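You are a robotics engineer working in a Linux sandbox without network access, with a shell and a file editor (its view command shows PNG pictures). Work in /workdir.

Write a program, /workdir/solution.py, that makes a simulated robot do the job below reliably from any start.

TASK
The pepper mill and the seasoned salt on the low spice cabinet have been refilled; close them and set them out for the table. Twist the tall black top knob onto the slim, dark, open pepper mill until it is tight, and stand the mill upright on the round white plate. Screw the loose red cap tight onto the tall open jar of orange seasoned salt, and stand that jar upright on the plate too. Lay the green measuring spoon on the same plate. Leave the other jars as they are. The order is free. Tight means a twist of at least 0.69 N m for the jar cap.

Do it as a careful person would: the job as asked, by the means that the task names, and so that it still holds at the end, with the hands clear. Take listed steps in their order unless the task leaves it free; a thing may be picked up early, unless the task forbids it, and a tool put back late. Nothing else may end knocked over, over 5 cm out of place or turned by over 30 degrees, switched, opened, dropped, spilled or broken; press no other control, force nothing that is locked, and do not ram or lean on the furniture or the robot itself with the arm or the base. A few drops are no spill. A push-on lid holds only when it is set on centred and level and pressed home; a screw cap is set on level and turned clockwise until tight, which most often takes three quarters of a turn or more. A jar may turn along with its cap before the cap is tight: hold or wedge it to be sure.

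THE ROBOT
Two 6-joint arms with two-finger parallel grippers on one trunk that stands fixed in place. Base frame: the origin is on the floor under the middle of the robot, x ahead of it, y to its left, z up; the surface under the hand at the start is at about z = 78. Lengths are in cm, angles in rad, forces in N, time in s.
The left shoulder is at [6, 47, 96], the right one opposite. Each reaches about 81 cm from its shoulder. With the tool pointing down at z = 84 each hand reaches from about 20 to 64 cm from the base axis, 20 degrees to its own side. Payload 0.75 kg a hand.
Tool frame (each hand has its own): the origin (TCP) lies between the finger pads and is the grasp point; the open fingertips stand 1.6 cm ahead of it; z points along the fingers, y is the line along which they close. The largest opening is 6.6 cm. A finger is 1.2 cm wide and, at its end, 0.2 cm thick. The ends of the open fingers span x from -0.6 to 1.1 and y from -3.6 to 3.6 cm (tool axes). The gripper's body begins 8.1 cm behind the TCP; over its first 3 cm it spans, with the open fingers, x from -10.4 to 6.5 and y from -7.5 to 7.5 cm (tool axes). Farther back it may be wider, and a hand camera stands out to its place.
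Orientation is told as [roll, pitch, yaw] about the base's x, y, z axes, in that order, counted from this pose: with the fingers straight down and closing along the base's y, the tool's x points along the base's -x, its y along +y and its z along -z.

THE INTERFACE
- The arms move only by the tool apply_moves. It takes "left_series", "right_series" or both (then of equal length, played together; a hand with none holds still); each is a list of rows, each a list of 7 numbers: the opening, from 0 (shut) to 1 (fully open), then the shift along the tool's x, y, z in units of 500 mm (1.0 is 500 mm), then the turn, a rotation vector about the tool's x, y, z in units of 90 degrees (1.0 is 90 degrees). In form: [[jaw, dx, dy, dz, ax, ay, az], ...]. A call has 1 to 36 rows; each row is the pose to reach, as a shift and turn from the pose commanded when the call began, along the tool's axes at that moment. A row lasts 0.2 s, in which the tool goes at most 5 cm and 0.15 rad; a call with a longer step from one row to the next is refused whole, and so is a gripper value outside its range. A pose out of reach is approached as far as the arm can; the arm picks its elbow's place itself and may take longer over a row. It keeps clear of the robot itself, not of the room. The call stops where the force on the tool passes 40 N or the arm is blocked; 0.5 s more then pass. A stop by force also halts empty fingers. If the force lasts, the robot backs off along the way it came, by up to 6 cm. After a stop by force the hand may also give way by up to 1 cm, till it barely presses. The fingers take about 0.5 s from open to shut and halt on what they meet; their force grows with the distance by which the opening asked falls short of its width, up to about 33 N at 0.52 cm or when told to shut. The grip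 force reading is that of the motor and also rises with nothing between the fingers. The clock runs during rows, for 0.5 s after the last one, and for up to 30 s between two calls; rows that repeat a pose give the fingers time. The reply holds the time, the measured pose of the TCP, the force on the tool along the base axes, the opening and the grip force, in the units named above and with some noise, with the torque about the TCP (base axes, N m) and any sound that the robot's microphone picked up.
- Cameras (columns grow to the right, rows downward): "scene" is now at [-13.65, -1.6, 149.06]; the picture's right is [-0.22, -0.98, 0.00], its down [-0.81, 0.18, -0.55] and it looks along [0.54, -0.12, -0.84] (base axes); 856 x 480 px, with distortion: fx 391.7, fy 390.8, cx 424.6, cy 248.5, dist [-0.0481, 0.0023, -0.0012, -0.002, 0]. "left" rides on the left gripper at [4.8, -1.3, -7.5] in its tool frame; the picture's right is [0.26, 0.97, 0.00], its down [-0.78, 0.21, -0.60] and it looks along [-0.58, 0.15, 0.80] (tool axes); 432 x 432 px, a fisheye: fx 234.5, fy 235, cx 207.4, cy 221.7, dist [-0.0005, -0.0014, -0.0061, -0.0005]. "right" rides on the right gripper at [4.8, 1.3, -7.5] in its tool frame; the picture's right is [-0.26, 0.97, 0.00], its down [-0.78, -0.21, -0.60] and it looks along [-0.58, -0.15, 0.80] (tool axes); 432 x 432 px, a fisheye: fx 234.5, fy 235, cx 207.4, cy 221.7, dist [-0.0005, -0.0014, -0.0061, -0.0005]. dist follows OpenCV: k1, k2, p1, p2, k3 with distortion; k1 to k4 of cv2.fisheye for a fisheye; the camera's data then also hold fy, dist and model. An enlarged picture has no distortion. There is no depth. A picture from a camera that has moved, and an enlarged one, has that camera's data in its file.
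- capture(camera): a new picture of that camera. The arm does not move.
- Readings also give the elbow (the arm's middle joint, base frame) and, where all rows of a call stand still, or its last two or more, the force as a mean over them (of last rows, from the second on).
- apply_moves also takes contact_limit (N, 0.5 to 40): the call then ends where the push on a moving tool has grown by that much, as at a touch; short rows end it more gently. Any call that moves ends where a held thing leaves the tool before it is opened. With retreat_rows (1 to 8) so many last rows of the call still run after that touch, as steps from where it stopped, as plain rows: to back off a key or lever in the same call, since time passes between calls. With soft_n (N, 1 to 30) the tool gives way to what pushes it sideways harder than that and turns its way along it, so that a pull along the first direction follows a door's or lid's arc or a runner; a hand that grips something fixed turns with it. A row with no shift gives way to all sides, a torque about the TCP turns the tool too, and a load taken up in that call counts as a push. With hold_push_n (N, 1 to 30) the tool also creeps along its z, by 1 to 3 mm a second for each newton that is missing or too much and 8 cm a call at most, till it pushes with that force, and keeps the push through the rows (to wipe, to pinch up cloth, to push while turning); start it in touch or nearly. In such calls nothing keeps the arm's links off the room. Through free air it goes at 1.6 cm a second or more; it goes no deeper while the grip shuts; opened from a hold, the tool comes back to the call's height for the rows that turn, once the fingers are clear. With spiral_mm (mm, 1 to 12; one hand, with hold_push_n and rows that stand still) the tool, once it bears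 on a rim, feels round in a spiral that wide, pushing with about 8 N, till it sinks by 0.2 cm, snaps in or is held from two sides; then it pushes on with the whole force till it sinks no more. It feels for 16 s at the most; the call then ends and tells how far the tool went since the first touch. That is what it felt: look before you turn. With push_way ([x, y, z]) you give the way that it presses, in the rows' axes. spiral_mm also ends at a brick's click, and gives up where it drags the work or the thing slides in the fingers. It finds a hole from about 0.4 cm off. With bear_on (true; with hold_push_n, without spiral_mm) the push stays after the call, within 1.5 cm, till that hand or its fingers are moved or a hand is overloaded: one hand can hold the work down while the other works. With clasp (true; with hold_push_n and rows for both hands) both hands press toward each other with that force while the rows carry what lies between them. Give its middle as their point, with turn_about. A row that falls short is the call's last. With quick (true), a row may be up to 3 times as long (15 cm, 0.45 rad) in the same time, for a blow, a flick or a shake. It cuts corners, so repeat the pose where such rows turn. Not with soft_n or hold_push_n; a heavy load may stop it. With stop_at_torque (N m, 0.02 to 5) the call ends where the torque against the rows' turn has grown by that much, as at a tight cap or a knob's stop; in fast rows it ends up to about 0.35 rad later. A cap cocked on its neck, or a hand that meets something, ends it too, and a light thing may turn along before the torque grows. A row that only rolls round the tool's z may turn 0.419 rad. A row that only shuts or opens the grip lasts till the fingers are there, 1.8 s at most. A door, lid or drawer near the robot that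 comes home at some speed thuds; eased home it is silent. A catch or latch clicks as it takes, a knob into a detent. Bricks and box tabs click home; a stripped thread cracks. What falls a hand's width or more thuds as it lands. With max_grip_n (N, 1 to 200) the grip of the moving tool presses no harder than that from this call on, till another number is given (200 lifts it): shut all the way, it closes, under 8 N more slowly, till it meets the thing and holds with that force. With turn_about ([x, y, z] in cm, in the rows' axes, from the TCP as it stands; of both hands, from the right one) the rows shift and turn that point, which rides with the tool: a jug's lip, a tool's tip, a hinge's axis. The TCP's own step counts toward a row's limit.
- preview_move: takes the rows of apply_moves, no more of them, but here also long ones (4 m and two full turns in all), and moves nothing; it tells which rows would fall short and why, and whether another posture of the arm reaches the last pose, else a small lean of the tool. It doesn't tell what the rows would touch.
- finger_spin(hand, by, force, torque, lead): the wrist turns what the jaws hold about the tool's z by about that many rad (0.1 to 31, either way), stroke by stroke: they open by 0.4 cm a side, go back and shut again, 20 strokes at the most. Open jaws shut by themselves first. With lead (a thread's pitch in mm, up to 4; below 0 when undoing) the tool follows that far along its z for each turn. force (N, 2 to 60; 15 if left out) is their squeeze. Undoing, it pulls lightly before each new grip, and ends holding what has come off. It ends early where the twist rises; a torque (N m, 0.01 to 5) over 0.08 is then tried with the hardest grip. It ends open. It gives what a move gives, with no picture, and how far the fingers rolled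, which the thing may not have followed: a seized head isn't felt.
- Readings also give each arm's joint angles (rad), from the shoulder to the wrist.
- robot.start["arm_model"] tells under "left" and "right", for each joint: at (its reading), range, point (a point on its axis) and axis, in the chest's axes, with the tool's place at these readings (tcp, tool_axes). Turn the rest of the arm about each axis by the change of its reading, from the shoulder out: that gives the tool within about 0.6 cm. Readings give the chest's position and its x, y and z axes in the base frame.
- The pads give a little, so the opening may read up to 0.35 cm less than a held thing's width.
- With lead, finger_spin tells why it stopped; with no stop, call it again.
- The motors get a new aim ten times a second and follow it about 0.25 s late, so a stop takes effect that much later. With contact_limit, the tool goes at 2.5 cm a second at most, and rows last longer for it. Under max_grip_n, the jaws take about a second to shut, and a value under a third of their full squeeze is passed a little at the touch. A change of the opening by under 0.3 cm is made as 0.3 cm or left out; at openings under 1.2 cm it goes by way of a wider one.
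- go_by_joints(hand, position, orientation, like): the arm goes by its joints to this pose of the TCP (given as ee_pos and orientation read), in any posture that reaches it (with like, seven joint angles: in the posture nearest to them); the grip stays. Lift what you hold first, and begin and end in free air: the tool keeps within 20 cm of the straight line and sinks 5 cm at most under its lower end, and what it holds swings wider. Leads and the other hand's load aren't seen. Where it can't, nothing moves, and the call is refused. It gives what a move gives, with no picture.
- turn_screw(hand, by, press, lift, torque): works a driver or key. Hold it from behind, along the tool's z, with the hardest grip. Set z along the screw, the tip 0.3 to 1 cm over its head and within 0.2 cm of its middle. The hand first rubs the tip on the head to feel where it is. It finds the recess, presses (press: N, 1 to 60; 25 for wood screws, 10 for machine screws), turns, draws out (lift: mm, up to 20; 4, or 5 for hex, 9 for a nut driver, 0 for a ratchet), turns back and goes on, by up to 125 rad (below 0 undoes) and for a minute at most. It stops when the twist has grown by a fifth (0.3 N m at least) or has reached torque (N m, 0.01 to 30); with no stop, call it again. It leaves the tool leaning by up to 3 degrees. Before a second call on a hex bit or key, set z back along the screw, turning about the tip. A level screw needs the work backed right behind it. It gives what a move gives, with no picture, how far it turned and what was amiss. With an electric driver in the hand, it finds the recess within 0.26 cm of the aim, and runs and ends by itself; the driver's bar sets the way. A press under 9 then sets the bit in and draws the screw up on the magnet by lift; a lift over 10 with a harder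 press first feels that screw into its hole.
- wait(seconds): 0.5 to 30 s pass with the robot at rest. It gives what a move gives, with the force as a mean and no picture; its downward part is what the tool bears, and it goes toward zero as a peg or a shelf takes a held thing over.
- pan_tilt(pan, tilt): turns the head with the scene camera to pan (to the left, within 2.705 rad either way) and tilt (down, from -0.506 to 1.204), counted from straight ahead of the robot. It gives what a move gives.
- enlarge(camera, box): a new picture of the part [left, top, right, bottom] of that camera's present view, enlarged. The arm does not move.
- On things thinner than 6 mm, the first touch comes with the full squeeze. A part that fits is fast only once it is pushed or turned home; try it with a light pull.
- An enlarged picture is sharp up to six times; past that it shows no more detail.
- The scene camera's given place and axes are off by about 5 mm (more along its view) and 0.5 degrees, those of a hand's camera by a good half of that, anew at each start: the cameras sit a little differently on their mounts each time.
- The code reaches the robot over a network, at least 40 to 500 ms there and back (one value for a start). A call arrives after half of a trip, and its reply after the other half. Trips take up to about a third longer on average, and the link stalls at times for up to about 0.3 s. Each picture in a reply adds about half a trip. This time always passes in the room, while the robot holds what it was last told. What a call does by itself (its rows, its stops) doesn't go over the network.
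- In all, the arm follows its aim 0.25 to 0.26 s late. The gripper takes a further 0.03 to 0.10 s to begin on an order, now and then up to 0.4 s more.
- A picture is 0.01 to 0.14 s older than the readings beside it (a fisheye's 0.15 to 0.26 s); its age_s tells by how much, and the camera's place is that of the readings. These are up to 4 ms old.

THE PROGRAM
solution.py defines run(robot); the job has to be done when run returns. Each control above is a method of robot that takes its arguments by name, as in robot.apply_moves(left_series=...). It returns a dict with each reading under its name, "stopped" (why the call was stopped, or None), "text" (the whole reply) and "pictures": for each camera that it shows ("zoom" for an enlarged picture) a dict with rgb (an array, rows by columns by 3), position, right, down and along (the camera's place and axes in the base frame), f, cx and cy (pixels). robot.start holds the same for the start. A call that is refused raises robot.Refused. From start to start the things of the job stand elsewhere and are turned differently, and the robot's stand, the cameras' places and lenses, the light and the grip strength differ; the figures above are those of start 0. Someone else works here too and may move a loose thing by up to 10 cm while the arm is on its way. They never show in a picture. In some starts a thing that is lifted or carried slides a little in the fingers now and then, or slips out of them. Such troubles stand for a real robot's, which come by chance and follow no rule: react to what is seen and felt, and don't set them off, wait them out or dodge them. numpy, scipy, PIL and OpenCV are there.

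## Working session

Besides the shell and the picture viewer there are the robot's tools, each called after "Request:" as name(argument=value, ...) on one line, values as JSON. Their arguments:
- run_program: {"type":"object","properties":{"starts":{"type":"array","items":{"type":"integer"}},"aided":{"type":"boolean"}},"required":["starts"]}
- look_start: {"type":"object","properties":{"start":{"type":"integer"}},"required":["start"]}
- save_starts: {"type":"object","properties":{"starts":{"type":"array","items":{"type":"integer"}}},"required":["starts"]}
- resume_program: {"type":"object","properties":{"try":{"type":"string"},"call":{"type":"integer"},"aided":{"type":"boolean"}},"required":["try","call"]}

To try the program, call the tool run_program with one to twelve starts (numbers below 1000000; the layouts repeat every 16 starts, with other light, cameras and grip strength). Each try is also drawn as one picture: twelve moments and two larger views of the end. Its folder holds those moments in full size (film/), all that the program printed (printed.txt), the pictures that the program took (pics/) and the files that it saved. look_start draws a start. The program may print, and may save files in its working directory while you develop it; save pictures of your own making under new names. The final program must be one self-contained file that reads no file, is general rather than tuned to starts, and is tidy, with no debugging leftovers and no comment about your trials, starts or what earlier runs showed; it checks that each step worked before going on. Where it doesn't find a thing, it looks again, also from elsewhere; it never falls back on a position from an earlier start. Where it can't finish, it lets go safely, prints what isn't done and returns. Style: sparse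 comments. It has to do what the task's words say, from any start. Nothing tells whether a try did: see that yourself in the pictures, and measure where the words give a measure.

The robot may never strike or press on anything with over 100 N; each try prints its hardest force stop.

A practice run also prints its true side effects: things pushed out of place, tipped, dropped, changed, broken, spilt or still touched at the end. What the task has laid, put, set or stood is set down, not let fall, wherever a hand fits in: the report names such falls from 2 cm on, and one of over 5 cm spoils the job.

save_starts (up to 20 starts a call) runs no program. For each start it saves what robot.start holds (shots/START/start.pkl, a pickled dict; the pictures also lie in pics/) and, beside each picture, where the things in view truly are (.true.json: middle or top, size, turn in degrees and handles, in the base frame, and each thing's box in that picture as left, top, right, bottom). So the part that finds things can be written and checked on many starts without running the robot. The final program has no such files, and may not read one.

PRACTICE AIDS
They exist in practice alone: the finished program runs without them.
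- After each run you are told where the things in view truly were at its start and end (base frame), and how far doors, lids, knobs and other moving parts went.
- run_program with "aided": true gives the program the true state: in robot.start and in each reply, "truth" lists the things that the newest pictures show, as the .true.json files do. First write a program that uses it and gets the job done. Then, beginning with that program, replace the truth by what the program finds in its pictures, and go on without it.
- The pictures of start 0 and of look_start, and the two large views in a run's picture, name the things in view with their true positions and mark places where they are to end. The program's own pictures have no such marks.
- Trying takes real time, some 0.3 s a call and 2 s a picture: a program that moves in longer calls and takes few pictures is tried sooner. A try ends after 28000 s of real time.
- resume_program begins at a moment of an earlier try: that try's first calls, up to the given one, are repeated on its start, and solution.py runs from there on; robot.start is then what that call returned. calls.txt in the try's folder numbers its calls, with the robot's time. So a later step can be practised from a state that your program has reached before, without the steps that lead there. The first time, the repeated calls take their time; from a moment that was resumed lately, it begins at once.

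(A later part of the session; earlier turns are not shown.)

```bash
cd /workdir; cat src/a_base.py src/b_rig.py
```

```text
"""Cap the pepper mill and the salt jar, and set them out on the plate with the spoon.

Lengths are in cm, angles in rad. A pose is (position, 3x3 matrix of the tool's axes).
"""
import copy

import cv2
import numpy as np
from scipy import ndimage
from scipy.optimize import least_squares
from scipy.sparse.csgraph import dijkstra
from scipy.spatial.transform import Rotation

TABLE = 78.0
UP = np.array([0.0, 0.0, 1.0])
DEG = np.pi / 180


class Trouble(Exception):
    """A step did not work out."""


# ---------------------------------------------------------------- geometry

def norm(v):
    return np.linalg.norm(v, axis=-1)


def unit(v):
    v = np.asarray(v, float)
    return v / (norm(v)[..., None] + 1e-12)


def rot(v):
    return cv2.Rodrigues(np.asarray(v, float))[0]


def rotvec(R):
    return Rotation.from_matrix(R).as_rotvec()


def rx(a):
    c, s = np.cos(a), np.sin(a)
    return np.array([[1, 0, 0], [0, c, -s], [0, s, c]])


def ry(a):
    c, s = np.cos(a), np.sin(a)
    return np.array([[c, 0, s], [0, 1, 0], [-s, 0, c]])


def rz(a):
    c, s = np.cos(a), np.sin(a)
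    return np.array([[c, -s, 0], [s, c, 0], [0, 0, 1]])


def heading(a):
    return np.array([np.cos(a), np.sin(a), 0.0])


def bearing(v):
    return np.arctan2(v[1], v[0])


def wrap(a):
    return (a + np.pi) % (2 * np.pi) - np.pi


def at_height(p, z):
    return np.array([p[0], p[1], z], float)


def angle_between(a, b):
    return np.arccos(np.clip(unit(a) @ unit(b), -1, 1))


def turn_onto(a, b):
    return rot(unit(np.cross(a, b)) * angle_between(a, b))


def blend(a, b, t):
    return a[0] + t * (b[0] - a[0]), a[1] @ rot(t * rotvec(a[1].T @ b[1]))


def shifted(pose, by):
    return pose[0] + by, pose[1]


def backed(pose, by):
    return shifted(pose, -by * pose[1][:, 2])


def turned(pose, R, about):
    return about + R @ (pose[0] - about), R @ pose[1]


def compose(a, b):
    return a[0] + a[1] @ b[0], a[1] @ b[1]


def invert(a):
    return -a[1].T @ a[0], a[1].T


# -------------------------------------------------------------- kinematics

SIDE = {"left": -1, "right": 1}
UPPER_ARM = np.array([5.955, 0.0, 30.0])
FOREARM = 30.0
HAND = 19.975
FLANGE = np.array([[0.0, 0, 1], [0, 1, 0], [-1, 0, 0]])
Q_LOW = np.array([-2.9, -1.7, 0.68, -1.5, -1.7, -2.9])
Q_HIGH = np.array([2.9, 1.12, 2.9, 1.5, 2.08, 2.9])


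def tool_axes(yaw, pitch=np.pi / 2, roll=0.0):
    """Fingers pointing along the heading yaw and down by pitch."""
    return rz(yaw) @ ry(pitch) @ rx(roll) @ FLANGE


def shoulder(side):
    return np.array([6.0, -47.0 * SIDE[side], 96.0])


def forward(side, q):
    """Pose of the tool and place of the elbow."""
    s = SIDE[side]
    upper = rz(s * q[0]) @ ry(q[1])
    elbow = shoulder(side) + upper @ UPPER_ARM
    fore = upper @ ry(q[2] - np.pi / 2)
    R = fore @ rx(s * q[3]) @ ry(q[4]) @ rx(s * q[5]) @ FLANGE
    return elbow + FOREARM * fore[:, 0] + HAND * R[:, 2], R, elbow


def inverse(side, pose):
    """Joint angles with the elbow up and the forearm rolled least, or None out of reach."""
    s, (p, R) = SIDE[side], pose
    d = p - HAND * R[:, 2] - shoulder(side)
    span, upper = norm(d), norm(UPPER_ARM)
    if not 8 < span < upper + FOREARM - 0.01:
        return None
    crook = np.arctan2(UPPER_ARM[0], UPPER_ARM[2])
    lift = np.arccos(d[2] / span) - crook - np.arccos((upper ** 2 + span ** 2 - FOREARM ** 2) / (2 * upper * span))
    bend = np.pi + crook - np.arccos((upper ** 2 + FOREARM ** 2 - span ** 2) / (2 * upper * FOREARM))
    M = (rz(bearing(d)) @ ry(lift + bend - np.pi / 2)).T @ R @ FLANGE.T
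    g = 1.0 if M[2, 0] <= 0 else -1.0
    return np.array([s * bearing(d), lift, bend, s * np.arctan2(g * M[1, 0], -g * M[2, 0]),
                     g * np.arccos(np.clip(M[0, 0], -1, 1)), s * np.arctan2(g * M[0, 1], g * M[0, 2])])


# ----------------------------------------------------------------- cameras

class View:
    """A picture with its lens and pose."""

    def __init__(self, picture):
        self.rgb = picture["rgb"]
        self.p = np.array(picture["position"], float)
        u, _, vt = np.linalg.svd(np.array([picture["right"], picture["down"], picture["along"]], float).T)
        self.R = u @ vt
        self.f = np.array([picture["f"], picture.get("fy", picture["f"])])
        self.c = np.array([picture["cx"], picture["cy"]])
        self.model = picture.get("model")
        self.k = np.array(picture.get("dist", np.zeros(5)), float)

    def posed(self, p, R):
        other = copy.copy(self)
        other.p, other.R = p, R
        return other

    def _stretch(self, t):
        t2, k = np.minimum(t * t, 1.6), self.k
        return 1 + t2 * (k[0] + t2 * (k[1] + t2 * (k[2] + t2 * k[3])))

    def project(self, points):
        d = (np.asarray(points, float) - self.p) @ self.R
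        if self.model == "fisheye":
            r = np.hypot(d[..., 0], d[..., 1]) + 1e-9
            t = np.arctan2(r, d[..., 2])
            return d[..., :2] * (t * self._stretch(t) / r)[..., None] * self.f + self.c
        xy = d[..., :2] / np.maximum(d[..., 2:], 1e-3)
        if self.model:
            x, y = xy[..., 0], xy[..., 1]
            r2, (k1, k2, p1, p2, k3) = np.minimum(x * x + y * y, 3), self.k
            m = 1 + r2 * (k1 + r2 * (k2 + r2 * k3))
            xy = np.stack([x * m + 2 * p1 * x * y + p2 * (r2 + 2 * x * x),
                           y * m + p1 * (r2 + 2 * y * y) + 2 * p2 * x * y], -1)
        return xy * self.f + self.c

    def rays(self, pixels):
        xy = (np.asarray(pixels, float) - self.c) / self.f
        if self.model == "fisheye":
            r = t = norm(xy) + 1e-9
            for _ in range(6):
                t = r / self._stretch(t)
            d = np.concatenate([xy * (np.sin(t) / r)[..., None], np.cos(t)[..., None]], -1)
        else:
            if self.model:
                xy = cv2.undistortPoints(xy.reshape(-1, 1, 2), np.eye(3), self.k).reshape(xy.shape)
            d = unit(np.concatenate([xy, np.ones(xy.shape[:-1] + (1,))], -1))
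        return d @ self.R.T

    def hit(self, pixels, z):
        d = self.rays(pixels)
        return self.p + d * ((z - self.p[2]) / d[..., 2])[..., None]

    def inside(self, pixels, margin=2):
        h, w = self.rgb.shape[:2]
        ok = (pixels >= margin).all(-1) & (pixels[..., 0] < w - margin) & (pixels[..., 1] < h - margin)
        return ok & (norm(pixels - self.c) < self.f[0]) if self.model == "fisheye" else ok


def sample(image, pixels):
    uv = np.asarray(pixels, np.float32)
    flat = uv.reshape(-1, uv.shape[-2] if uv.ndim > 1 else 1, 2)
    out = cv2.remap(image, flat[..., 0], flat[..., 1], cv2.INTER_LINEAR, borderValue=0)
    return out.reshape(uv.shape[:-1] + image.shape[2:])


# ---------------------------------------- locating a camera by the top's grain

CELL = 0.1
GRID = np.stack(np.meshgrid(np.arange(17, 72, CELL), np.arange(-48, 34, CELL), [TABLE], indexing="ij"), -1)[:, :, 0]


def grain(view):
    """The view laid flat on the cabinet top: its fine pattern, and where that may be the top."""
    pixels = view.project(GRID)
    rgb = sample(view.rgb, pixels).astype(np.float32)
    grey = np.log(rgb.mean(2) + 5)
    fine = cv2.GaussianBlur(grey, (0, 0), 1.0) - cv2.GaussianBlur(grey, (0, 0), 4)
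    smooth = cv2.GaussianBlur(rgb, (0, 0), 1.5)
    ok = view.inside(pixels) & (np.ptp(smooth, axis=2) < 0.35 * smooth.max(2)) & (np.abs(fine) < 0.25)
    ok = cv2.erode(ok.astype(np.uint8), np.ones((7, 7))) > 0
    return (ok * fine / np.sqrt(cv2.GaussianBlur(fine * fine * ok, (0, 0), 6) + 1e-4)).astype(np.float32), ok


def match_grain(view, chart, search, half):
    """Pairs of a pixel of the view and the point of the chart that looks the same."""
    pattern, ok = grain(view)
    padded = cv2.copyMakeBorder(chart, *[search] * 4, cv2.BORDER_CONSTANT, value=0)
    seen, found = [], []
    for i in range(half, GRID.shape[0] - half, 22):
        for j in range(half, GRID.shape[1] - half, 22):
            patch = np.s_[i - half:i + half, j - half:j + half]
            if not ok[i, j] or ok[patch].mean() < 0.85 or unit(view.p - GRID[i, j])[2] < 0.45:
                continue
            window = padded[i - half:i + half + 2 * search, j - half:j + half + 2 * search]
            m = cv2.matchTemplate(window, pattern[patch], cv2.TM_CCORR) / (2 * half) ** 2
            _, best, _, (b, a) = cv2.minMaxLoc(m)
            if best > 0.27 and 0 < a < 2 * search and 0 < b < 2 * search:
                da = (m[a - 1, b] - m[a + 1, b]) / (2 * (m[a - 1, b] - 2 * best + m[a + 1, b]))
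                db = (m[a, b - 1] - m[a, b + 1]) / (2 * (m[a, b - 1] - 2 * best + m[a, b + 1]))
                seen.append(GRID[i, j] - [CELL / 2, CELL / 2, 0])
                found.append(seen[-1] + CELL * np.array([a + da - search, b + db - search, 0]))
    return view.project(np.reshape(seen, (-1, 3))), np.reshape(found, (-1, 3))


def locate(view, chart):
    """Rays in the camera's axes and the chart points they meet, or None."""
    for search, half in ((50, 20), (10, 16), (4, 16)):
        pixels, points = match_grain(view, chart, search, half)
        if len(points) < 12:
            return None
        if search > 10:
            rays = view.rays(pixels) @ view.R
            good = cv2.solvePnPRansac(points - view.p, rays[:, :2] / rays[:, 2:], np.eye(3), None,
                                      reprojectionError=0.012, iterationsCount=500, flags=cv2.SOLVEPNP_AP3P)[3]
            if good is None or len(good) < 8:
                return None
            pixels, points = pixels[good[:, 0]], points[good[:, 0]]
        fit = least_squares(lambda x: (view.posed(view.p + x[:3], rot(x[3:]) @ view.R).project(points) - pixels).ravel(),
                            np.zeros(6), loss="cauchy", f_scale=1.0)
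        view = view.posed(view.p + fit.x[:3], rot(fit.x[3:]) @ view.R)
    good = np.flatnonzero(norm(fit.fun.reshape(-1, 2)) < 0.8)
    if len(good) < 25:
        return None
    good = good[::len(good) // 90 + 1]
    return view.rays(pixels[good]) @ view.R, points[good]


# ------------------------------------------------------------- the robot

FULL_OPENING = 6.6
STRAIGHT_WRIST = 0.12
ARM_SPREAD = np.array([2 * DEG] * 6 + [0.3] * 3 + [0.4 * DEG] * 3 + [0.15, 0.15, 0.25] + [0.15 * DEG] * 3)
HEAD_SPREAD = np.array([0.5, 0.5, 1.2] + [0.6 * DEG] * 3)


def true_joints(side, q, errors):
    """Joint readings corrected for their zero and for the sag under the arm's weight."""
    p, R, elbow = forward(side, q)
    out, base = heading(SIDE[side] * q[0]), shoulder(side)
    wrist = p - HAND * R[:, 2]
    hand = 0.07 * (0.5 * (p + wrist) - wrist) @ out
    fore = hand + 0.11 * (wrist - elbow) @ out
    sag = errors[15:18] * [fore + 0.19 * (elbow - base) @ out - 6, fore - 3, hand * np.cos(q[3])]
    return q + errors[:6] + [0, sag[0], sag[1], 0, sag[2], 0]


def true_camera(side, q, view, errors):
    p0, R0, _ = forward(side, q)
    p, R, _ = forward(side, true_joints(side, q, errors))
    return p + errors[12:15] + R @ (R0.T @ (view.p - p0) + errors[6:9]), R @ rot(errors[9:12]) @ R0.T @ view.R


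class Arm:
    """One arm, moved by true poses; it allows for the errors of its readings and for friction."""

    def __init__(self, rig, side):
        self.rig, self.side = rig, side
        self.errors = np.zeros(len(ARM_SPREAD))
        self.opening = FULL_OPENING
        self.load = None
        self.lag = {1: np.array([1, 3, 5, 3, 2, 2]) / 1e3, -1: np.array([-3, -24, -8, 0, -4, -2]) / 1e3}
        self.commanded = self.q

    def reading(self, name):
        return self.rig.readings[f"{self.side}_{name}"]

    @property
    def q(self):
        return np.delete(self.reading("joint angles"), 2)

    @property
    def partner(self):
        return next(arm for arm in self.rig.arms.values() if arm is not self)

    @property
    def balls(self):
        return arm_balls(self, self.q, hand_balls(self.side, self.reading("opening")))

    def pose_at(self, q):
        p, R, _ = forward(self.side, true_joints(self.side, q, self.errors))
        return p + self.errors[12:15], R

    @property
    def pose(self):
        return self.pose_at(self.q)

    def joints(self, pose):
        """The readings at which the tool truly has this pose, or None."""
        q = inverse(self.side, shifted(pose, -self.errors[12:15]))
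        if q is None:
            return None
        q = 2 * q - true_joints(self.side, q, self.errors)
        return q if (q > Q_LOW).all() and (q < Q_HIGH).all() else None

    def between(self, a, b, step):
        (p0, R0, _), (p1, R1, _) = forward(self.side, a), forward(self.side, b)
        n = int(max(norm(p1 - p0) / step, np.abs(b - a).sum() / (0.06 * step + 0.03),
                    norm(rotvec(R0.T @ R1)) / 0.09)) + 1
        return [a + (b - a) * (i + 1) / n for i in range(n)]

    def line(self, start, end, step=2.0):
        n = int(max(norm(end[0] - start[0]) / step, norm(rotvec(start[1].T @ end[1])) / 0.2)) + 1
        path = [self.joints(blend(start, end, (i + 1) / n)) for i in range(n)]
        return None if any(q is None for q in path) else path

    def send(self, aims, **options):
        """Play joint aims as rows; gives the reason for a stop, or None."""
        p0, R0, _ = forward(self.side, self.commanded)
        rows = []
        for q in aims:
            p, R, _ = forward(self.side, q)
            rows.append([self.opening / FULL_OPENING, *(R0.T @ (p - p0) / 50), *(rotvec(R0.T @ R) / (np.pi / 2))])
        reply = self.rig.call("apply_moves", **{f"{self.side}_series": np.round(rows, 6).tolist()}, **options)
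        stopped = reply["stopped"] or ("out of reach" if "hand out of reach" in reply["text"] else None)
        self.commanded = self.q if stopped else aims[-1]
        return stopped

    def hop(self, aim):
        """Go by the joints: rows can't be trusted to pass a straight wrist."""
        p, R, _ = forward(self.side, aim)
        angles = Rotation.from_matrix(R @ tool_axes(0).T).as_euler("xyz")
        stopped = self.rig.call("go_by_joints", hand=self.side, position=p.tolist(), orientation=angles.tolist(),
                                like=np.insert(aim, 2, 0).tolist())["stopped"]
        self.commanded = self.q if stopped else aim
        return stopped

    def play(self, aims, **options):
        while aims:
            bent = [abs(aim[4]) > STRAIGHT_WRIST for aim in aims] + [False]
            if bent[0] or not any(bent):
                count = min(bent.index(False) or len(aims), 36)
                stopped = self.send(aims[:count], **options)
            else:
                count = bent.index(True) + 1
                stopped = self.hop(aims[count - 1])
            if stopped:
                return stopped
            aims = aims[count:]
        return None

    def follow(self, path, step=2.5, settle=2, **options):
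        """Go through these joint readings, each joint led by the lag it shows in its direction."""
        fine, last = [], self.q
        for q in path:
            fine += self.between(last, q, step)
            last = q
        lead, way, last, aims = self.commanded - self.q, np.zeros(6), self.q, []
        for q in fine:
            for sign, pick in ((1, np.maximum), (-1, np.minimum)):
                going = sign * (q - last) > 0.0012
                lead = np.where(going, pick(lead, self.lag[sign]) if len(fine) < 3 else self.lag[sign], lead)
                way = np.where(going, np.where(way * sign > 0, way, 0) + q - last, way)
            aims.append(q + lead)
            last = q
        if np.abs(aims[0] - self.commanded).sum() > 0.14:
            aims[:1] = self.between(self.commanded, aims[0], step)
        stopped = self.play(aims + aims[-1:] * settle, **options)
        if stopped:
            return stopped
        lag = self.commanded - self.q
        if settle and np.abs(self.q - last).max() < 0.02:
            for sign in (1, -1):
                self.lag[sign] = np.where(sign * way > 0.012, 0.4 * self.lag[sign] + 0.6 * lag, self.lag[sign])
        return None

    def go(self, pose, step=2.0, **options):
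        path = self.line(self.pose, pose, step)
        if path is None:
            raise Trouble(f"the {self.side} hand can't reach {np.round(pose[0], 1)}")
        return self.follow(path, step, **options)

    def miss(self, pose):
        p, R = self.pose
        return max(norm(pose[0] - p), 10 * norm(rotvec(R.T @ pose[1])))

    def reach(self, pose, step=2.0, within=0.12):
        """Go to a pose in free air and correct until the readings agree."""
        for _ in range(5):
            if self.go(pose, step):
                raise Trouble(f"the {self.side} arm was stopped")
            if self.miss(pose) < within:
                break

    def bear(self, down):
        """Take the lead off the joints, so that the hand stays put when jostled, and lean down a little."""
        q = self.joints(shifted(self.pose, -down * UP))
        self.play(self.between(self.commanded, (self.q if q is None else q) + (self.lag[1] + self.lag[-1]) / 2, 0.5))

    def roll(self, by, step=0.13):
        count = int(abs(by) / step) + 1
        return self.play([self.commanded + [0, 0, 0, 0, 0, SIDE[self.side] * by * (i + 1) / count] for i in range(count)])

    def jaws(self, opening):
        self.opening = min(opening, FULL_OPENING)
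        self.send([self.commanded] * 3)
        return self.reading("opening")


class Rig:
    """The robot with both arms and its cameras, calibrated against the cabinet top."""

    def __init__(self, robot):
        self.robot = robot
        self.readings = robot.start
        self.arms = {side: Arm(self, side) for side in SIDE}
        self.head = np.zeros(6)
        self.scene = self.chart = None
        self.sightings = []

    def call(self, name, **arguments):
        try:
            reply = getattr(self.robot, name)(**arguments)
        except self.robot.Refused as refusal:
            raise Trouble(f"{name} was refused: {refusal}") from None
        trace(self, name, arguments, reply)  #dbg
        if "left_ee_pos" in reply:
            self.readings = reply
        return reply

    def true_scene(self, view, head=None):
        head = self.head if head is None else head
        return view.posed(view.p + view.R @ head[:3], view.R @ rot(head[3:]))

    def aim_head(self, pan, tilt):
        self.call("pan_tilt", pan=pan, tilt=tilt)
        self.scene = View(self.call("capture", camera="scene")["pictures"]["scene"])

    def zoom(self, point, times):
        """An enlarged scene picture round a point, as the camera gives it."""
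        h, w = self.scene.rgb.shape[:2]
        half = np.array([w, h]) / (2 * times)
        centre = np.clip(self.true_scene(self.scene).project(point), half, [w, h] - half)
        box = [int(round(v)) for v in (*(centre - half), *(centre + half))]
        return View(self.call("enlarge", camera="scene", box=box)["pictures"]["zoom"])

    def make_chart(self, views):
        self.chart, self.chart_view = np.zeros(GRID.shape[:2], np.float32), views[0]
        for view in views:
            pattern, ok = grain(view)
            self.chart[ok] = pattern[ok]

    def hand_picture(self, arm):
        self.call("wait", seconds=0.5)
        return View(self.call("capture", camera=arm.side)["pictures"][arm.side]), arm.q

    def sight(self, arm, view, q):
        """Keep what a hand's picture tells about that arm's errors."""
        pairs = locate(view, self.chart)
        if pairs is not None:
            rays, points = pairs
            self.sightings.append((arm.side, q, view, rays, (points - self.chart_view.p) @ self.chart_view.R))
        return pairs is not None

    def calibrate(self):
        n = len(ARM_SPREAD)
        spread = np.r_[HEAD_SPREAD, ARM_SPREAD, ARM_SPREAD]
        place = {"left": slice(6, 6 + n), "right": slice(6 + n, 6 + 2 * n)}

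        def misfit(x, sighting):
            side, q, view, rays, chart_rays = sighting
            scene = self.true_scene(self.chart_view, x[:6])
            d = chart_rays @ scene.R.T
            p, R = true_camera(side, q, view, x[place[side]])
            seen = unit((scene.p + d * (TABLE - scene.p[2]) / d[:, 2:] - p) @ R)
            return (seen - rays).ravel() * 3000 / np.sqrt(len(rays))

        x = np.r_[self.head, self.arms["left"].errors, self.arms["right"].errors]
        for _ in range(3):
            H, g = np.diag(spread ** -2.0), x / spread ** 2
            for sighting in self.sightings:
                r = misfit(x, sighting)
                J = np.zeros((len(r), len(x)))
                for i in np.r_[0:6, place[sighting[0]]]:
                    J[:, i] = (misfit(x + 1e-5 * (np.arange(len(x)) == i), sighting) - r) / 1e-5
                H, g = H + J.T @ J, g + J.T @ r
            x = x - np.linalg.solve(H, g)
        self.head = x[:6]
        for side, arm in self.arms.items():
            arm.errors = x[place[side]]
        return [norm(misfit(x, s)) for s in self.sightings]
```

```bash
cd /workdir; cat src/c_body.py src/d_see.py src/e_world.py
```

```text
# ------------------------------------------------- the robot's body as balls

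DECK_TOP, DECK_FRONT = 83.3, 18.2
FINGER_BALLS = [(0.25, 0.2, 1.2, 0.5), (0.2, 0.5, 0.1, 0.7), (0.5, 0.95, -1.4, 0.85), (-0.5, 0.95, -1.4, 0.85),
                (1.0, 1.45, -3.1, 1.1), (-1.0, 1.45, -3.1, 1.1), (1.6, 1.7, -5.1, 1.2), (-1.6, 1.7, -5.1, 1.2),
                (0.0, 1.7, -5.1, 1.2), (1.0, 1.7, -7.0, 1.2), (-1.0, 1.7, -7.0, 1.2)]
PALM_BALLS = ([(x, y, -8.8, 1.5) for x in (-1, 1) for y in np.linspace(-6.4, 6.4, 7)]
              + [(x, y, z, 1.8) for x, z in ((-9.7, -11.1), (-7.6, -12.2)) for y in (-1.1, 1.1)]
              + [(-5.0, 0, -12.5, 1.5), (-1.2, 0, -12, 3.0), (0, 0, -15.5, 3.8), (0, 0, -19, 3.8)])
N_FINGER_BALLS = 2 * len(FINGER_BALLS)


def hand_balls(side, opening):
    """Rows of centre and radius in the tool's axes: the fingers first, the camera last."""
    fingers = [(x, s * (opening / 2 + y), z, r) for x, y, z, r in FINGER_BALLS for s in (-1, 1)]
    return np.array(fingers + PALM_BALLS + [(3.3, 1.3 * SIDE[side], -8.7, 0.7), (5.4, 1.3 * SIDE[side], -8.3, 1.3)])


def placed(pose, balls):
    return np.c_[pose[0] + balls[:, :3] @ pose[1].T, balls[:, 3]]


def rod(a, b, radii):
    return np.c_[np.linspace(a, b, len(radii)), radii]


def arm_balls(arm, q, hand):
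    pose, elbow = arm.pose_at(q), forward(arm.side, q)[2]
    wrist = pose[0] - HAND * pose[1][:, 2]
    return np.vstack([placed(pose, hand), rod(wrist, elbow, [3.6, 3.6, 3.6, 3.5, 3.3, 3, 3, 3, 3.5, 4.5]),
                      rod(elbow, shoulder(arm.side), [4.5] * 6)])


# ------------------------------------------------------------------- seeing

def ramp(x, low, high):
    return np.clip((x - low) / (high - low), 0, 1)


TOP_SAMPLES = GRID[70:430:6, 300:700:6].reshape(-1, 3)


class Sight:
    """A view with its colour classes and with what hides parts of it."""

    def __init__(self, view, balls=()):
        self.view = view
        self.rgb = cv2.GaussianBlur(view.rgb.astype(np.float32), (0, 0), 0.8)
        hue, sat, value = cv2.split(cv2.cvtColor(self.rgb + 3, cv2.COLOR_RGB2HSV))
        hue = (hue + 180) % 360 - 180
        self.depth = np.full(hue.shape, 1e3, np.float32)
        self.hide(balls)
        pixels = view.project(TOP_SAMPLES)
        top = sample(value, pixels)[self.shows(TOP_SAMPLES, pixels) & (sample(sat, pixels) < 0.3)]
        light = np.log(value / (np.percentile(top, 40) if len(top) > 40 else np.median(value)))
        self.maps = {"red": ramp(hue, -28, -18) * ramp(hue, 8, 4) * ramp(sat, 0.35, 0.55) * ramp(value, 25, 45),
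                     "orange": ramp(hue, 3, 7) * ramp(hue, 30, 24) * ramp(sat, 0.33, 0.5) * ramp(value, 25, 45),
                     "green": ramp(hue, 62, 70) * ramp(hue, 130, 115) * ramp(sat, 0.3, 0.5),
                     "dark": np.clip(-light / 0.55, 0, 3),
                     "pale": ramp(light, 0.05, 0.4) * ramp(sat, 0.3, 0.2)}

    def hide(self, balls):
        ring = np.linspace(0, 2 * np.pi, 16, endpoint=False)
        for *centre, radius in sorted(balls, key=lambda ball: -norm(ball[:3] - self.view.p)):
            away = centre - self.view.p
            if norm(away) > 1.1 * radius and away @ self.view.R[:, 2] > radius * (self.view.model != "fisheye"):
                u = unit(np.cross(away, self.view.R[:, 1]))
                edge = centre + radius * (np.outer(np.cos(ring), u) + np.outer(np.sin(ring), np.cross(unit(away), u)))
                outline = np.clip(self.view.project(edge), -3000, 3000).astype(np.int32)
                cv2.fillConvexPoly(self.depth, outline, float(norm(away) - radius / 2))

    def behind(self, balls):
        other = copy.copy(self)
        other.depth = self.depth.copy()
        other.hide(balls)
        return other

    def shows(self, points, pixels):
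        eye = self.view.p
        rise = (DECK_TOP - points[..., 2]) / (eye[2] - points[..., 2] + 1e-9)
        behind_deck = (0 < rise) & (rise < 1) & (points[..., 0] + rise * (eye[0] - points[..., 0]) < DECK_FRONT + 0.5)
        at = np.clip(pixels, 0, np.array(self.depth.shape[::-1]) - 1).astype(int)
        return self.view.inside(pixels, 4) & ~behind_deck & (self.depth[at[..., 1], at[..., 0]] > norm(points - eye))


def bare_top(view):
    """The pixels that have the colour and the even grain of the cabinet top."""
    rgb, samples = np.log(view.rgb.astype(np.float32) + 8), view.project(TOP_SAMPLES)
    tone = cv2.GaussianBlur(rgb, (0, 0), 1.5) - np.median(sample(rgb, samples), 0)
    fine = cv2.GaussianBlur(rgb.mean(2), (0, 0), 1.0) - cv2.GaussianBlur(rgb.mean(2), (0, 0), 3)
    gx, gy = cv2.Sobel(fine, -1, 1, 0), cv2.Sobel(fine, -1, 0, 1)
    a, b, c = (cv2.GaussianBlur(v, (0, 0), 3.5) for v in (gx * gx, gx * gy, gy * gy))
    weak, strong = (a + c) / 2 - np.hypot((a - c) / 2, b), (a + c) / 2 + np.hypot((a - c) / 2, b)
    usual = np.median(sample(weak, samples))
    bare = (np.ptp(tone, axis=2) < 0.22) & (tone.mean(2) < 0.55) & (weak > 0.3 * usual) & (strong < 5 * usual)
    return cv2.morphologyEx(bare.astype(np.uint8), cv2.MORPH_OPEN, np.ones((7, 7)))


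class Drum:
    """A round part of a thing with the colour of its outline; rims tells which rims bound that colour."""

    def __init__(self, colour, radius, low, high, rims="solid", points=24):
        self.colour, self.radius, self.low, self.high, self.rims, self.points = colour, radius, low, high, rims, points

    def raised(self, by):
        return Drum(self.colour, self.radius, self.low + by, self.high + by, self.rims, self.points)

    def outline(self, feet, R, eye):
        """For each foot: points of the outline, its direction, the way out, and which points count."""
        axis = R[:, 2]
        height = (eye - feet) @ axis
        toward = eye - feet - height[:, None] * axis
        u = unit(toward)[:, None]
        v = np.cross(axis, u)
        graze = np.arccos(np.minimum(self.radius / (norm(toward) + 1e-9), 1))[:, None]
        feet, pieces = feet[:, None], []
        count = int((self.high - self.low) / 0.45)
        for sign in (-1, 1) if count else ():
            out = (np.cos(graze)[..., None] * u + sign * np.sin(graze)[..., None] * v).repeat(count, 1)
            along = np.linspace(self.low, self.high, count + 2)[1:-1, None] * axis
            pieces.append((feet + along + self.radius * out, 0 * out + axis, out, (graze > 0.3).repeat(count, 1)))
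        turn = wrap(np.arange(self.points) * 2 * np.pi / self.points + 0.1)
        out = np.cos(turn)[:, None] * u + np.sin(turn)[:, None] * v
        facing, away = np.abs(turn) < graze - 0.15, np.abs(turn) > graze + 0.1
        for level, sign in {"none": (), "top": ((self.high, 1),)}.get(self.rims, ((self.low, -1), (self.high, 1))):
            end_seen = (sign * (height - level) > 0)[:, None]
            counts = facing if self.rims == "band" else np.where(end_seen, away, facing)
            way = np.where((counts & away)[..., None], out, sign * axis) + 0.3 * (self.rims != "band") * (out + sign * axis)
            pieces.append((feet + level * axis + self.radius * out, np.cross(axis, out), way, counts))
        return [np.concatenate(piece, 1) for piece in zip(*pieces)]

    def middle(self, feet, R, eye):
        centre = feet + R[:, 2] * (self.low + self.high) / 2
        toward = eye - centre
        return centre + self.radius * (self.rims == "band") * unit(toward - np.outer(toward @ R[:, 2], R[:, 2]))


class Flat:
    """A flat part of a thing, given by one side of its outline: x, half width, height."""

    def __init__(self, colour, side):
        self.colour = colour
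        side = np.array(side, float)
        self.spine = side[len(side) // 2] * [1, 0, 1]
        along = np.gradient(side, axis=0)
        self.points, self.along = np.vstack([side, side * [1, -1, 1]]), unit(np.vstack([along, along * [1, -1, 1]]))
        self.out = np.cross(UP, self.along) * np.repeat([1, -1], len(side))[:, None]

    def outline(self, feet, R, eye):
        points = feet[:, None] + self.points @ R.T
        return points, 0 * points + self.along @ R.T, 0 * points + self.out @ R.T, np.ones(points.shape[:2], bool)

    def middle(self, feet, R, eye):
        return feet + R @ self.spine


def outline_in(sight, part, feet, R):
    """The outline in the picture: points, pixels, outward normals, pixels to a cm, and which are in sight."""
    view = sight.view
    points, along, out, counts = part.outline(feet, R, view.p)
    pixels = view.project(points)
    tangent = view.project(points + 0.05 * along) - pixels
    normal = unit(tangent[..., ::-1] * [1, -1])
    normal *= np.sign((normal * (view.project(points + 0.05 * out) - pixels)).sum(-1))[..., None]
    scale = view.f[0] / norm(points - view.p)
    return points, pixels, normal, scale, counts & (norm(tangent) > 0.012 * scale) & sight.shows(points, pixels)


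def likeness(sights, parts, feet, R, reach=0.3):
    """How well the colours along the outlines bear out the thing at each foot, from 0 to 1."""
    total, seen = np.zeros(len(feet)), np.zeros(len(feet))
    for sight in sights:
        for part in parts:
            _, pixels, normal, scale, ok = outline_in(sight, part, feet, R)
            step = normal * (reach * scale)[..., None]
            colour = sight.maps[part.colour]
            weight = ok * np.minimum(scale / 8, 1)
            total += (weight * np.clip(sample(colour, pixels - step) - sample(colour, pixels + step), -1, 1)).sum(1)
            seen += weight.sum(1)
    return total / (seen + 10)


def search(sights, parts, spots, turns):
    """The likeliest poses with the foot at one of the spots and one of the (turn, offset) pairs."""
    found = []
    for R, offset in turns:
        feet = spots + offset
        votes, seen = np.zeros(len(feet)), np.zeros(len(feet))
        for sight in sights:
            middle = parts[0].middle(feet, R, sight.view.p)
            pixels = sight.view.project(middle)
            shown = sight.shows(middle, pixels)
            votes += shown * (sample(sight.maps[parts[0].colour], pixels) > 0.6)
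            seen += shown
        feet = feet[np.argsort(-votes / (seen + 0.5))[:min(4000, ((votes > 0) & (votes > 0.25 * seen)).sum())]]
        if len(feet):
            scores = likeness(sights, parts, feet, R)
            found.append((scores.max(), (feet[scores.argmax()], R)))
    return sorted(found, key=lambda one: -one[0])


def edges(sight, part, pose, reach):
    """Outline points with the edges found near them: point, normal, edge pixel, scale; and how many were sought."""
    points, pixels, normal, scale, ok = (a[0] for a in outline_in(sight, part, pose[0][None], pose[1]))
    points, pixels, normal, scale = points[ok], pixels[ok], normal[ok], scale[ok]
    if not len(points):
        return points, normal, pixels, scale, 0
    n = int(max(reach * scale.mean(), 2.5) * 2)
    steps = np.arange(-n - 5, n + 6) / 2
    line = pixels[:, None] + normal[:, None] * steps[:, None]
    rgb, colour = sample(sight.rgb, line), sample(sight.maps[part.colour], line)
    jump = norm(rgb[:, 6:-4] - rgb[:, 4:-6])
    drop = np.clip(colour[:, :-10] - colour[:, 10:], 0, 1)
    best = (jump * drop * np.exp(-0.5 * (2 * steps[5:-5] / n) ** 2)).argmax(1)
    rows = np.arange(len(best))
    for _ in range(3):
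        near = np.clip(best[:, None] + [-1, 0, 1], 0, 2 * n)
        best = near[rows, jump[rows[:, None], near].argmax(1)]
    a, b, c = (jump[rows, np.clip(best + k, 0, 2 * n)] for k in (-1, 0, 1))
    good = (drop[rows, best] > 0.25) & (b > 3) & (b >= a) & (b >= c) & (best > 0) & (best < 2 * n)
    at = steps[5:-5][best] + 0.25 * (a - c) / (a - 2 * b + c - 1e-6)
    return points[good], normal[good], (pixels + normal * at[:, None])[good], scale[good], len(points)


def fit(sights, parts, pose, loose, axes=np.eye(3), reach=0.6, about=0.0):
    """Refine a pose by the edges. loose: how far it may shift along and turn about the axes, pivoting
    at the height about. Gives the pose, the share of its outline found, and how much of that is in sight."""
    pivot, x = pose[0] + about * pose[1][:, 2], np.zeros(6)

    def moved(x):
        turn = rot(axes @ (x[3:] * loose[3:]))
        return pivot + axes @ (x[:3] * loose[:3]) + turn @ (pose[0] - pivot), turn @ pose[1]

    for span in (reach, reach, 0.6 * reach, 0.25, 0.15):
        now, found, sought = moved(x), [], 0
        for sight in sights:
            for part in parts:
                points, normal, edge, scale, count = edges(sight, part, now, span)
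                found.append((sight.view, (points - now[0]) @ now[1], normal, edge, scale))
                sought += count

        def misfit(x):
            p, R = moved(x)
            return np.concatenate([((view.project(p + body @ R.T) - edge) * normal).sum(1) / np.hypot(0.05 * scale, 0.5)
                                   for view, body, normal, edge, scale in found])

        for _ in range(4):
            r = misfit(x)
            J = np.stack([(misfit(x + 1e-3 * e) - r) / 1e-3 for e in np.eye(6)], 1)
            w = 0.3 / (1 + (r * 0.15 / span) ** 2)
            x = x - np.linalg.solve(J.T * w @ J + np.eye(6), J.T @ (w * r) + x)
    count = int((np.abs(misfit(x)) < 2).sum())
    return moved(x), count / (sought + 5), sought


def centre_of_rings(view, guess, radii):
    """The point near a guess, at its height, round which the picture shows the clearest rings."""
    grey = np.log(view.rgb.astype(np.float32).mean(2) + 10)
    rings = radii[:, None, None] * [heading(a) for a in np.arange(0, 360, 10) * DEG]
    square = np.stack(np.meshgrid(*[np.linspace(-1, 1, 15)] * 2, [0]), -1).reshape(-1, 3)
    for span in (0.7, 0.12):
        spots = guess + span * square
        profiles = sample(grey, view.project(spots[:, None, None] + rings)).mean(2)
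        guess = spots[(np.diff(profiles) ** 2).sum(1).argmax()]
    return guess


# --------------------------------------------------------------- the things

def spoon_side():
    handle = [(x, 0.61 - 0.044 * x) for x in np.arange(-5.6, 3, 0.6)]
    bowl = [(4.62 - 1.4 * np.cos(a), 1.4 * np.sin(a)) for a in np.linspace(0.8, 3.0, 7)]
    return [(x, y, 0.8 + 0.11 * x) for x, y in [(-6.1, 0.15), (-6.1, 0.55)] + handle + bowl]


class Thing:
    """Something of the job. Its pose is that of the middle of its foot, with z along its axis.
    It is held at the height waist to be screwed, and at the height carry, with one of the pitches, to be moved."""

    def __init__(self, name, radius, height, parts, marks=(), waist=0.0, carry=0.0, pitches=(90, 60, 45), seat=0.0):
        self.name, self.radius, self.height = name, radius, height
        self.body, self.marks = parts, list(marks)
        self.waist, self.carry, self.pitches, self.seat = waist, carry, pitches, seat
        self.pose = self.top = self.hand = self.grip = None
        self.tight = False

    @property
    def parts(self):
        return self.body + ([part.raised(self.seat) for part in self.top.body] if self.top else self.marks)

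    @property
    def balls(self):
        if isinstance(self.body[0], Flat):
            return rod([-5.3, 0, 0.3], [4.6, 0, 0.8], [0.9] * 9 + [1.5])
        count = int(self.height / self.radius * 1.5) + 1
        low = min(self.radius, self.height / 2)
        return rod(low * UP, (self.height - low) * UP, [self.radius * 1.05] * count)

    @property
    def upright(self):
        return self.pose[1][2, 2] > np.cos(12 * DEG)

    def distance(self, points):
        local = (points - self.pose[0]) @ self.pose[1]
        if isinstance(self.body[0], Flat):
            return (norm(local[..., None, :] - self.balls[:, :3]) - self.balls[:, 3]).min(-1)
        side, end = norm(local[..., :2]) - self.radius, np.abs(local[..., 2] - self.height / 2) - self.height / 2 - 0.2
        return np.hypot(np.maximum(side, 0), np.maximum(end, 0)) + np.minimum(np.maximum(side, end), 0)


WELL = 7.5
PLATE_PROFILE = ([0, WELL, 9.3, 13.5], [0.57, 0.57, 1.8, 2.55])
SPOTS = GRID[30:480:4, 80:780:4].reshape(-1, 3)
FLOOR_STEP = 0.5
FLOOR = np.stack(np.meshgrid(np.arange(16, 82, FLOOR_STEP), np.arange(-56, 38, FLOOR_STEP), [TABLE], indexing="ij"), -1)[:, :, 0]
TALLEST = 22.0


class World:
    """What stands where, and how much room that leaves."""

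    def __init__(self):
        self.plate = Thing("plate", 13.5, 2.5, [Drum("pale", 13.48, 2.5, 2.5, points=60)])
        self.jar = Thing("salt jar", 2.82, 16.8, [Drum("orange", 2.84, 3.5, 10.5, "none")], [Drum("pale", 2.22, 16.8, 16.8)],
                         waist=8.5, carry=10.8, pitches=(15, 30, 45, 60), seat=14.9)
        self.mill = Thing("pepper mill", 1.88, 12.4, [Drum("red", 1.89, 6.15, 7.39, "band")], [Drum("dark", 1.65, 8.5, 8.77, "top")],
                          waist=6.3, carry=6.6, pitches=(15, 30, 45, 60), seat=9.2)
        self.cap = Thing("red cap", 2.53, 2.3, [Drum("red", 2.525, 0.07, 2.26)], waist=1.3, carry=1.5)
        self.knob = Thing("knob", 1.665, 3.6, [Drum("dark", 1.665, 0.1, 3.5)], waist=2.3, carry=2.0)
        self.spoon = Thing("spoon", 0.57, 1.5, [Flat("green", spoon_side())], pitches=(90, 75, 62, 52, 42))
        self.things = [self.plate, self.jar, self.mill, self.cap, self.knob, self.spoon]
        self.pairs = [(self.jar, self.cap), (self.mill, self.knob)]
        self.mishaps = []
        self.edge, self.back = np.zeros(FLOOR.shape[:2], np.float32), 70.0
        self.expect_anything()

    def expect_anything(self):
        self.clutter = np.zeros(FLOOR.shape[:2], np.float32)

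    @property
    def loose(self):
        return [t for t in self.things if not t.hand and t not in (self.jar.top, self.mill.top)]

    def standing(self, but=()):
        return [t for t in self.loose if t.pose is not None and t is not self.plate and t not in but]

    def balls(self, but=()):
        return [ball for t in self.standing(but) if t is not self.spoon for ball in placed(t.pose, t.balls)]

    def ground(self, points, widen=0.0):
        """Height of the cabinet top or the plate under these points."""
        if self.plate.pose is None:
            return TABLE + 0 * points[..., 0]
        out = norm(points[..., :2] - self.plate.pose[0][:2])
        return TABLE + (out < self.plate.radius + widen) * np.interp(out + widen, *PLATE_PROFILE)

    def on_plate(self, thing):
        if thing.pose is None or self.plate.pose is None or thing.hand:
            return False
        out = norm(placed(thing.pose, thing.balls)[:, :2] - self.plate.pose[0][:2]).max()
        return out < 11 if thing is self.spoon else thing.upright and out < WELL - thing.radius + 1.0

    def places(self, thing, on_plate):
        """Free places for a thing as (cost, pose): in the plate's well, or on the cabinet top."""
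        spoon = thing is self.spoon
        if on_plate:
            radii = (1.5, 3, 5) if spoon else (WELL - thing.radius - 0.5, WELL - thing.radius - 2)
            spots = [(0.5 * abs(r - radii[0]), self.plate.pose[0] + r * heading(a)) for r in radii for a in YAWS[::3 if spoon else 2]]
        else:
            spots = [(0.05 * abs(p[0] - 32), p) for p in FLOOR[16:66:8, ::8].reshape(-1, 3)]
        found = []
        for cost, spot in spots:
            yaws = [0.0]
            if spoon:
                outs = [bearing(spot - shoulder(side)) for side in SIDE]
                yaws = [out + turn + flip for out in outs for turn in ((0, -0.35, 0.35) if on_plate else (0,)) for flip in (0, np.pi)]
            for yaw in yaws:
                ends = self.ground(spot + np.outer([-5.5, 4.6], heading(yaw)) * spoon, 1.0 * spoon)
                pose = at_height(spot, ends.mean()), rz(yaw) @ ry((ends[0] - ends[1]) / 10)
                balls = placed(pose, thing.balls) if spoon else np.array([[*pose[0] + UP, thing.radius]])
                gap = min([(other.distance(balls[:, :3]) - balls[:, 3]).min() for other in self.standing([thing])] + [9])
                if not on_plate:
                    free = np.minimum(self.lookup(self.edge, balls)[0], self.lookup(self.clutter, balls)[0] - 1) - balls[:, 3]
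                    if free.min() < 2 or (self.ground(balls, thing.radius + 1.2) > TABLE).any():
                        continue
                if gap > (0.5 if on_plate else 2.5):
                    found.append((cost + 2 / (gap + 0.5), pose))
        return found

    def lookup(self, field, points):
        cells = (points[..., :2] - FLOOR[0, 0, :2]) / FLOOR_STEP
        inside = np.clip(cells, 0, np.array(field.shape) - 1)
        return sample(field, inside[..., ::-1]), norm(cells - inside) * FLOOR_STEP

    def map_clutter(self, view):
        """Find the extent of the cabinet top, and the places on it that aren't seen to be free."""
        bare = bare_top(view)
        pixels = view.project(FLOOR)
        labels = ndimage.label((sample(bare, pixels) > 0) & Sight(view).shows(FLOOR, pixels))[0]
        cells = np.argwhere(labels == np.bincount(labels[labels > 0]).argmax())
        top = cv2.fillConvexPoly(np.zeros(labels.shape, np.uint8), cv2.convexHull(cells[:, ::-1].astype(np.int32)), 1)
        self.edge = (ndimage.distance_transform_edt(np.pad(top, 1))[1:-1, 1:-1] * FLOOR_STEP).astype(np.float32)
        self.back = FLOOR[..., 0][self.edge > 0].max()
        for thing in self.loose:
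            if thing.pose is not None:
                balls = rod(0 * UP, 2.5 * UP, [15.5] * 2) if thing is self.plate else thing.balls + [0, 0, 0, 2.0]
                flat = [1, 1, 0] if thing is self.plate else 1
                hull = placed(thing.pose, balls)[:, None, :3] + balls[:, 3, None, None] * BALL_POINTS * flat
                cv2.fillConvexPoly(bare, cv2.convexHull(view.project(hull.reshape(-1, 3)).astype(np.int32)), 1)
        taken = self.edge > 1
        for height in (0, 1, 2, 3):
            taken &= sample(bare, view.project(FLOOR + height * UP)) == 0
        taken = ndimage.binary_opening(taken, np.ones((5, 5)))
        self.clutter = (ndimage.distance_transform_edt(~taken) * FLOOR_STEP).astype(np.float32)

    def room(self, balls, but=()):
        """For each ball, the room it has beyond a safe margin: from the ground, and from all else."""
        p, r = balls[..., :3], balls[..., 3]
        x, z = p[..., 0], p[..., 2]
        near, beyond = self.lookup(self.clutter, p)
        gaps = [np.hypot(np.hypot(near, beyond), np.maximum(z - TABLE - TALLEST, 0)) - 0.7,
                np.hypot(np.maximum(x - DECK_FRONT, 0), np.maximum(z - DECK_TOP, 0)) - 1.0,
                np.minimum(self.back - 2 - x, np.hypot(np.maximum(self.back - 12 - x, 0), np.maximum(TABLE + 20 - z, 0))) - 1.0]
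        gaps += [thing.distance(p) - 0.8 for thing in self.standing(but)]
        return z - self.ground(p, r / 2) - r - 0.7, np.min(gaps, 0) - r


BALL_POINTS = unit([(x, y, z) for x in range(-2, 3) for y in range(-2, 3) for z in range(-2, 3) if x or y or z])
```

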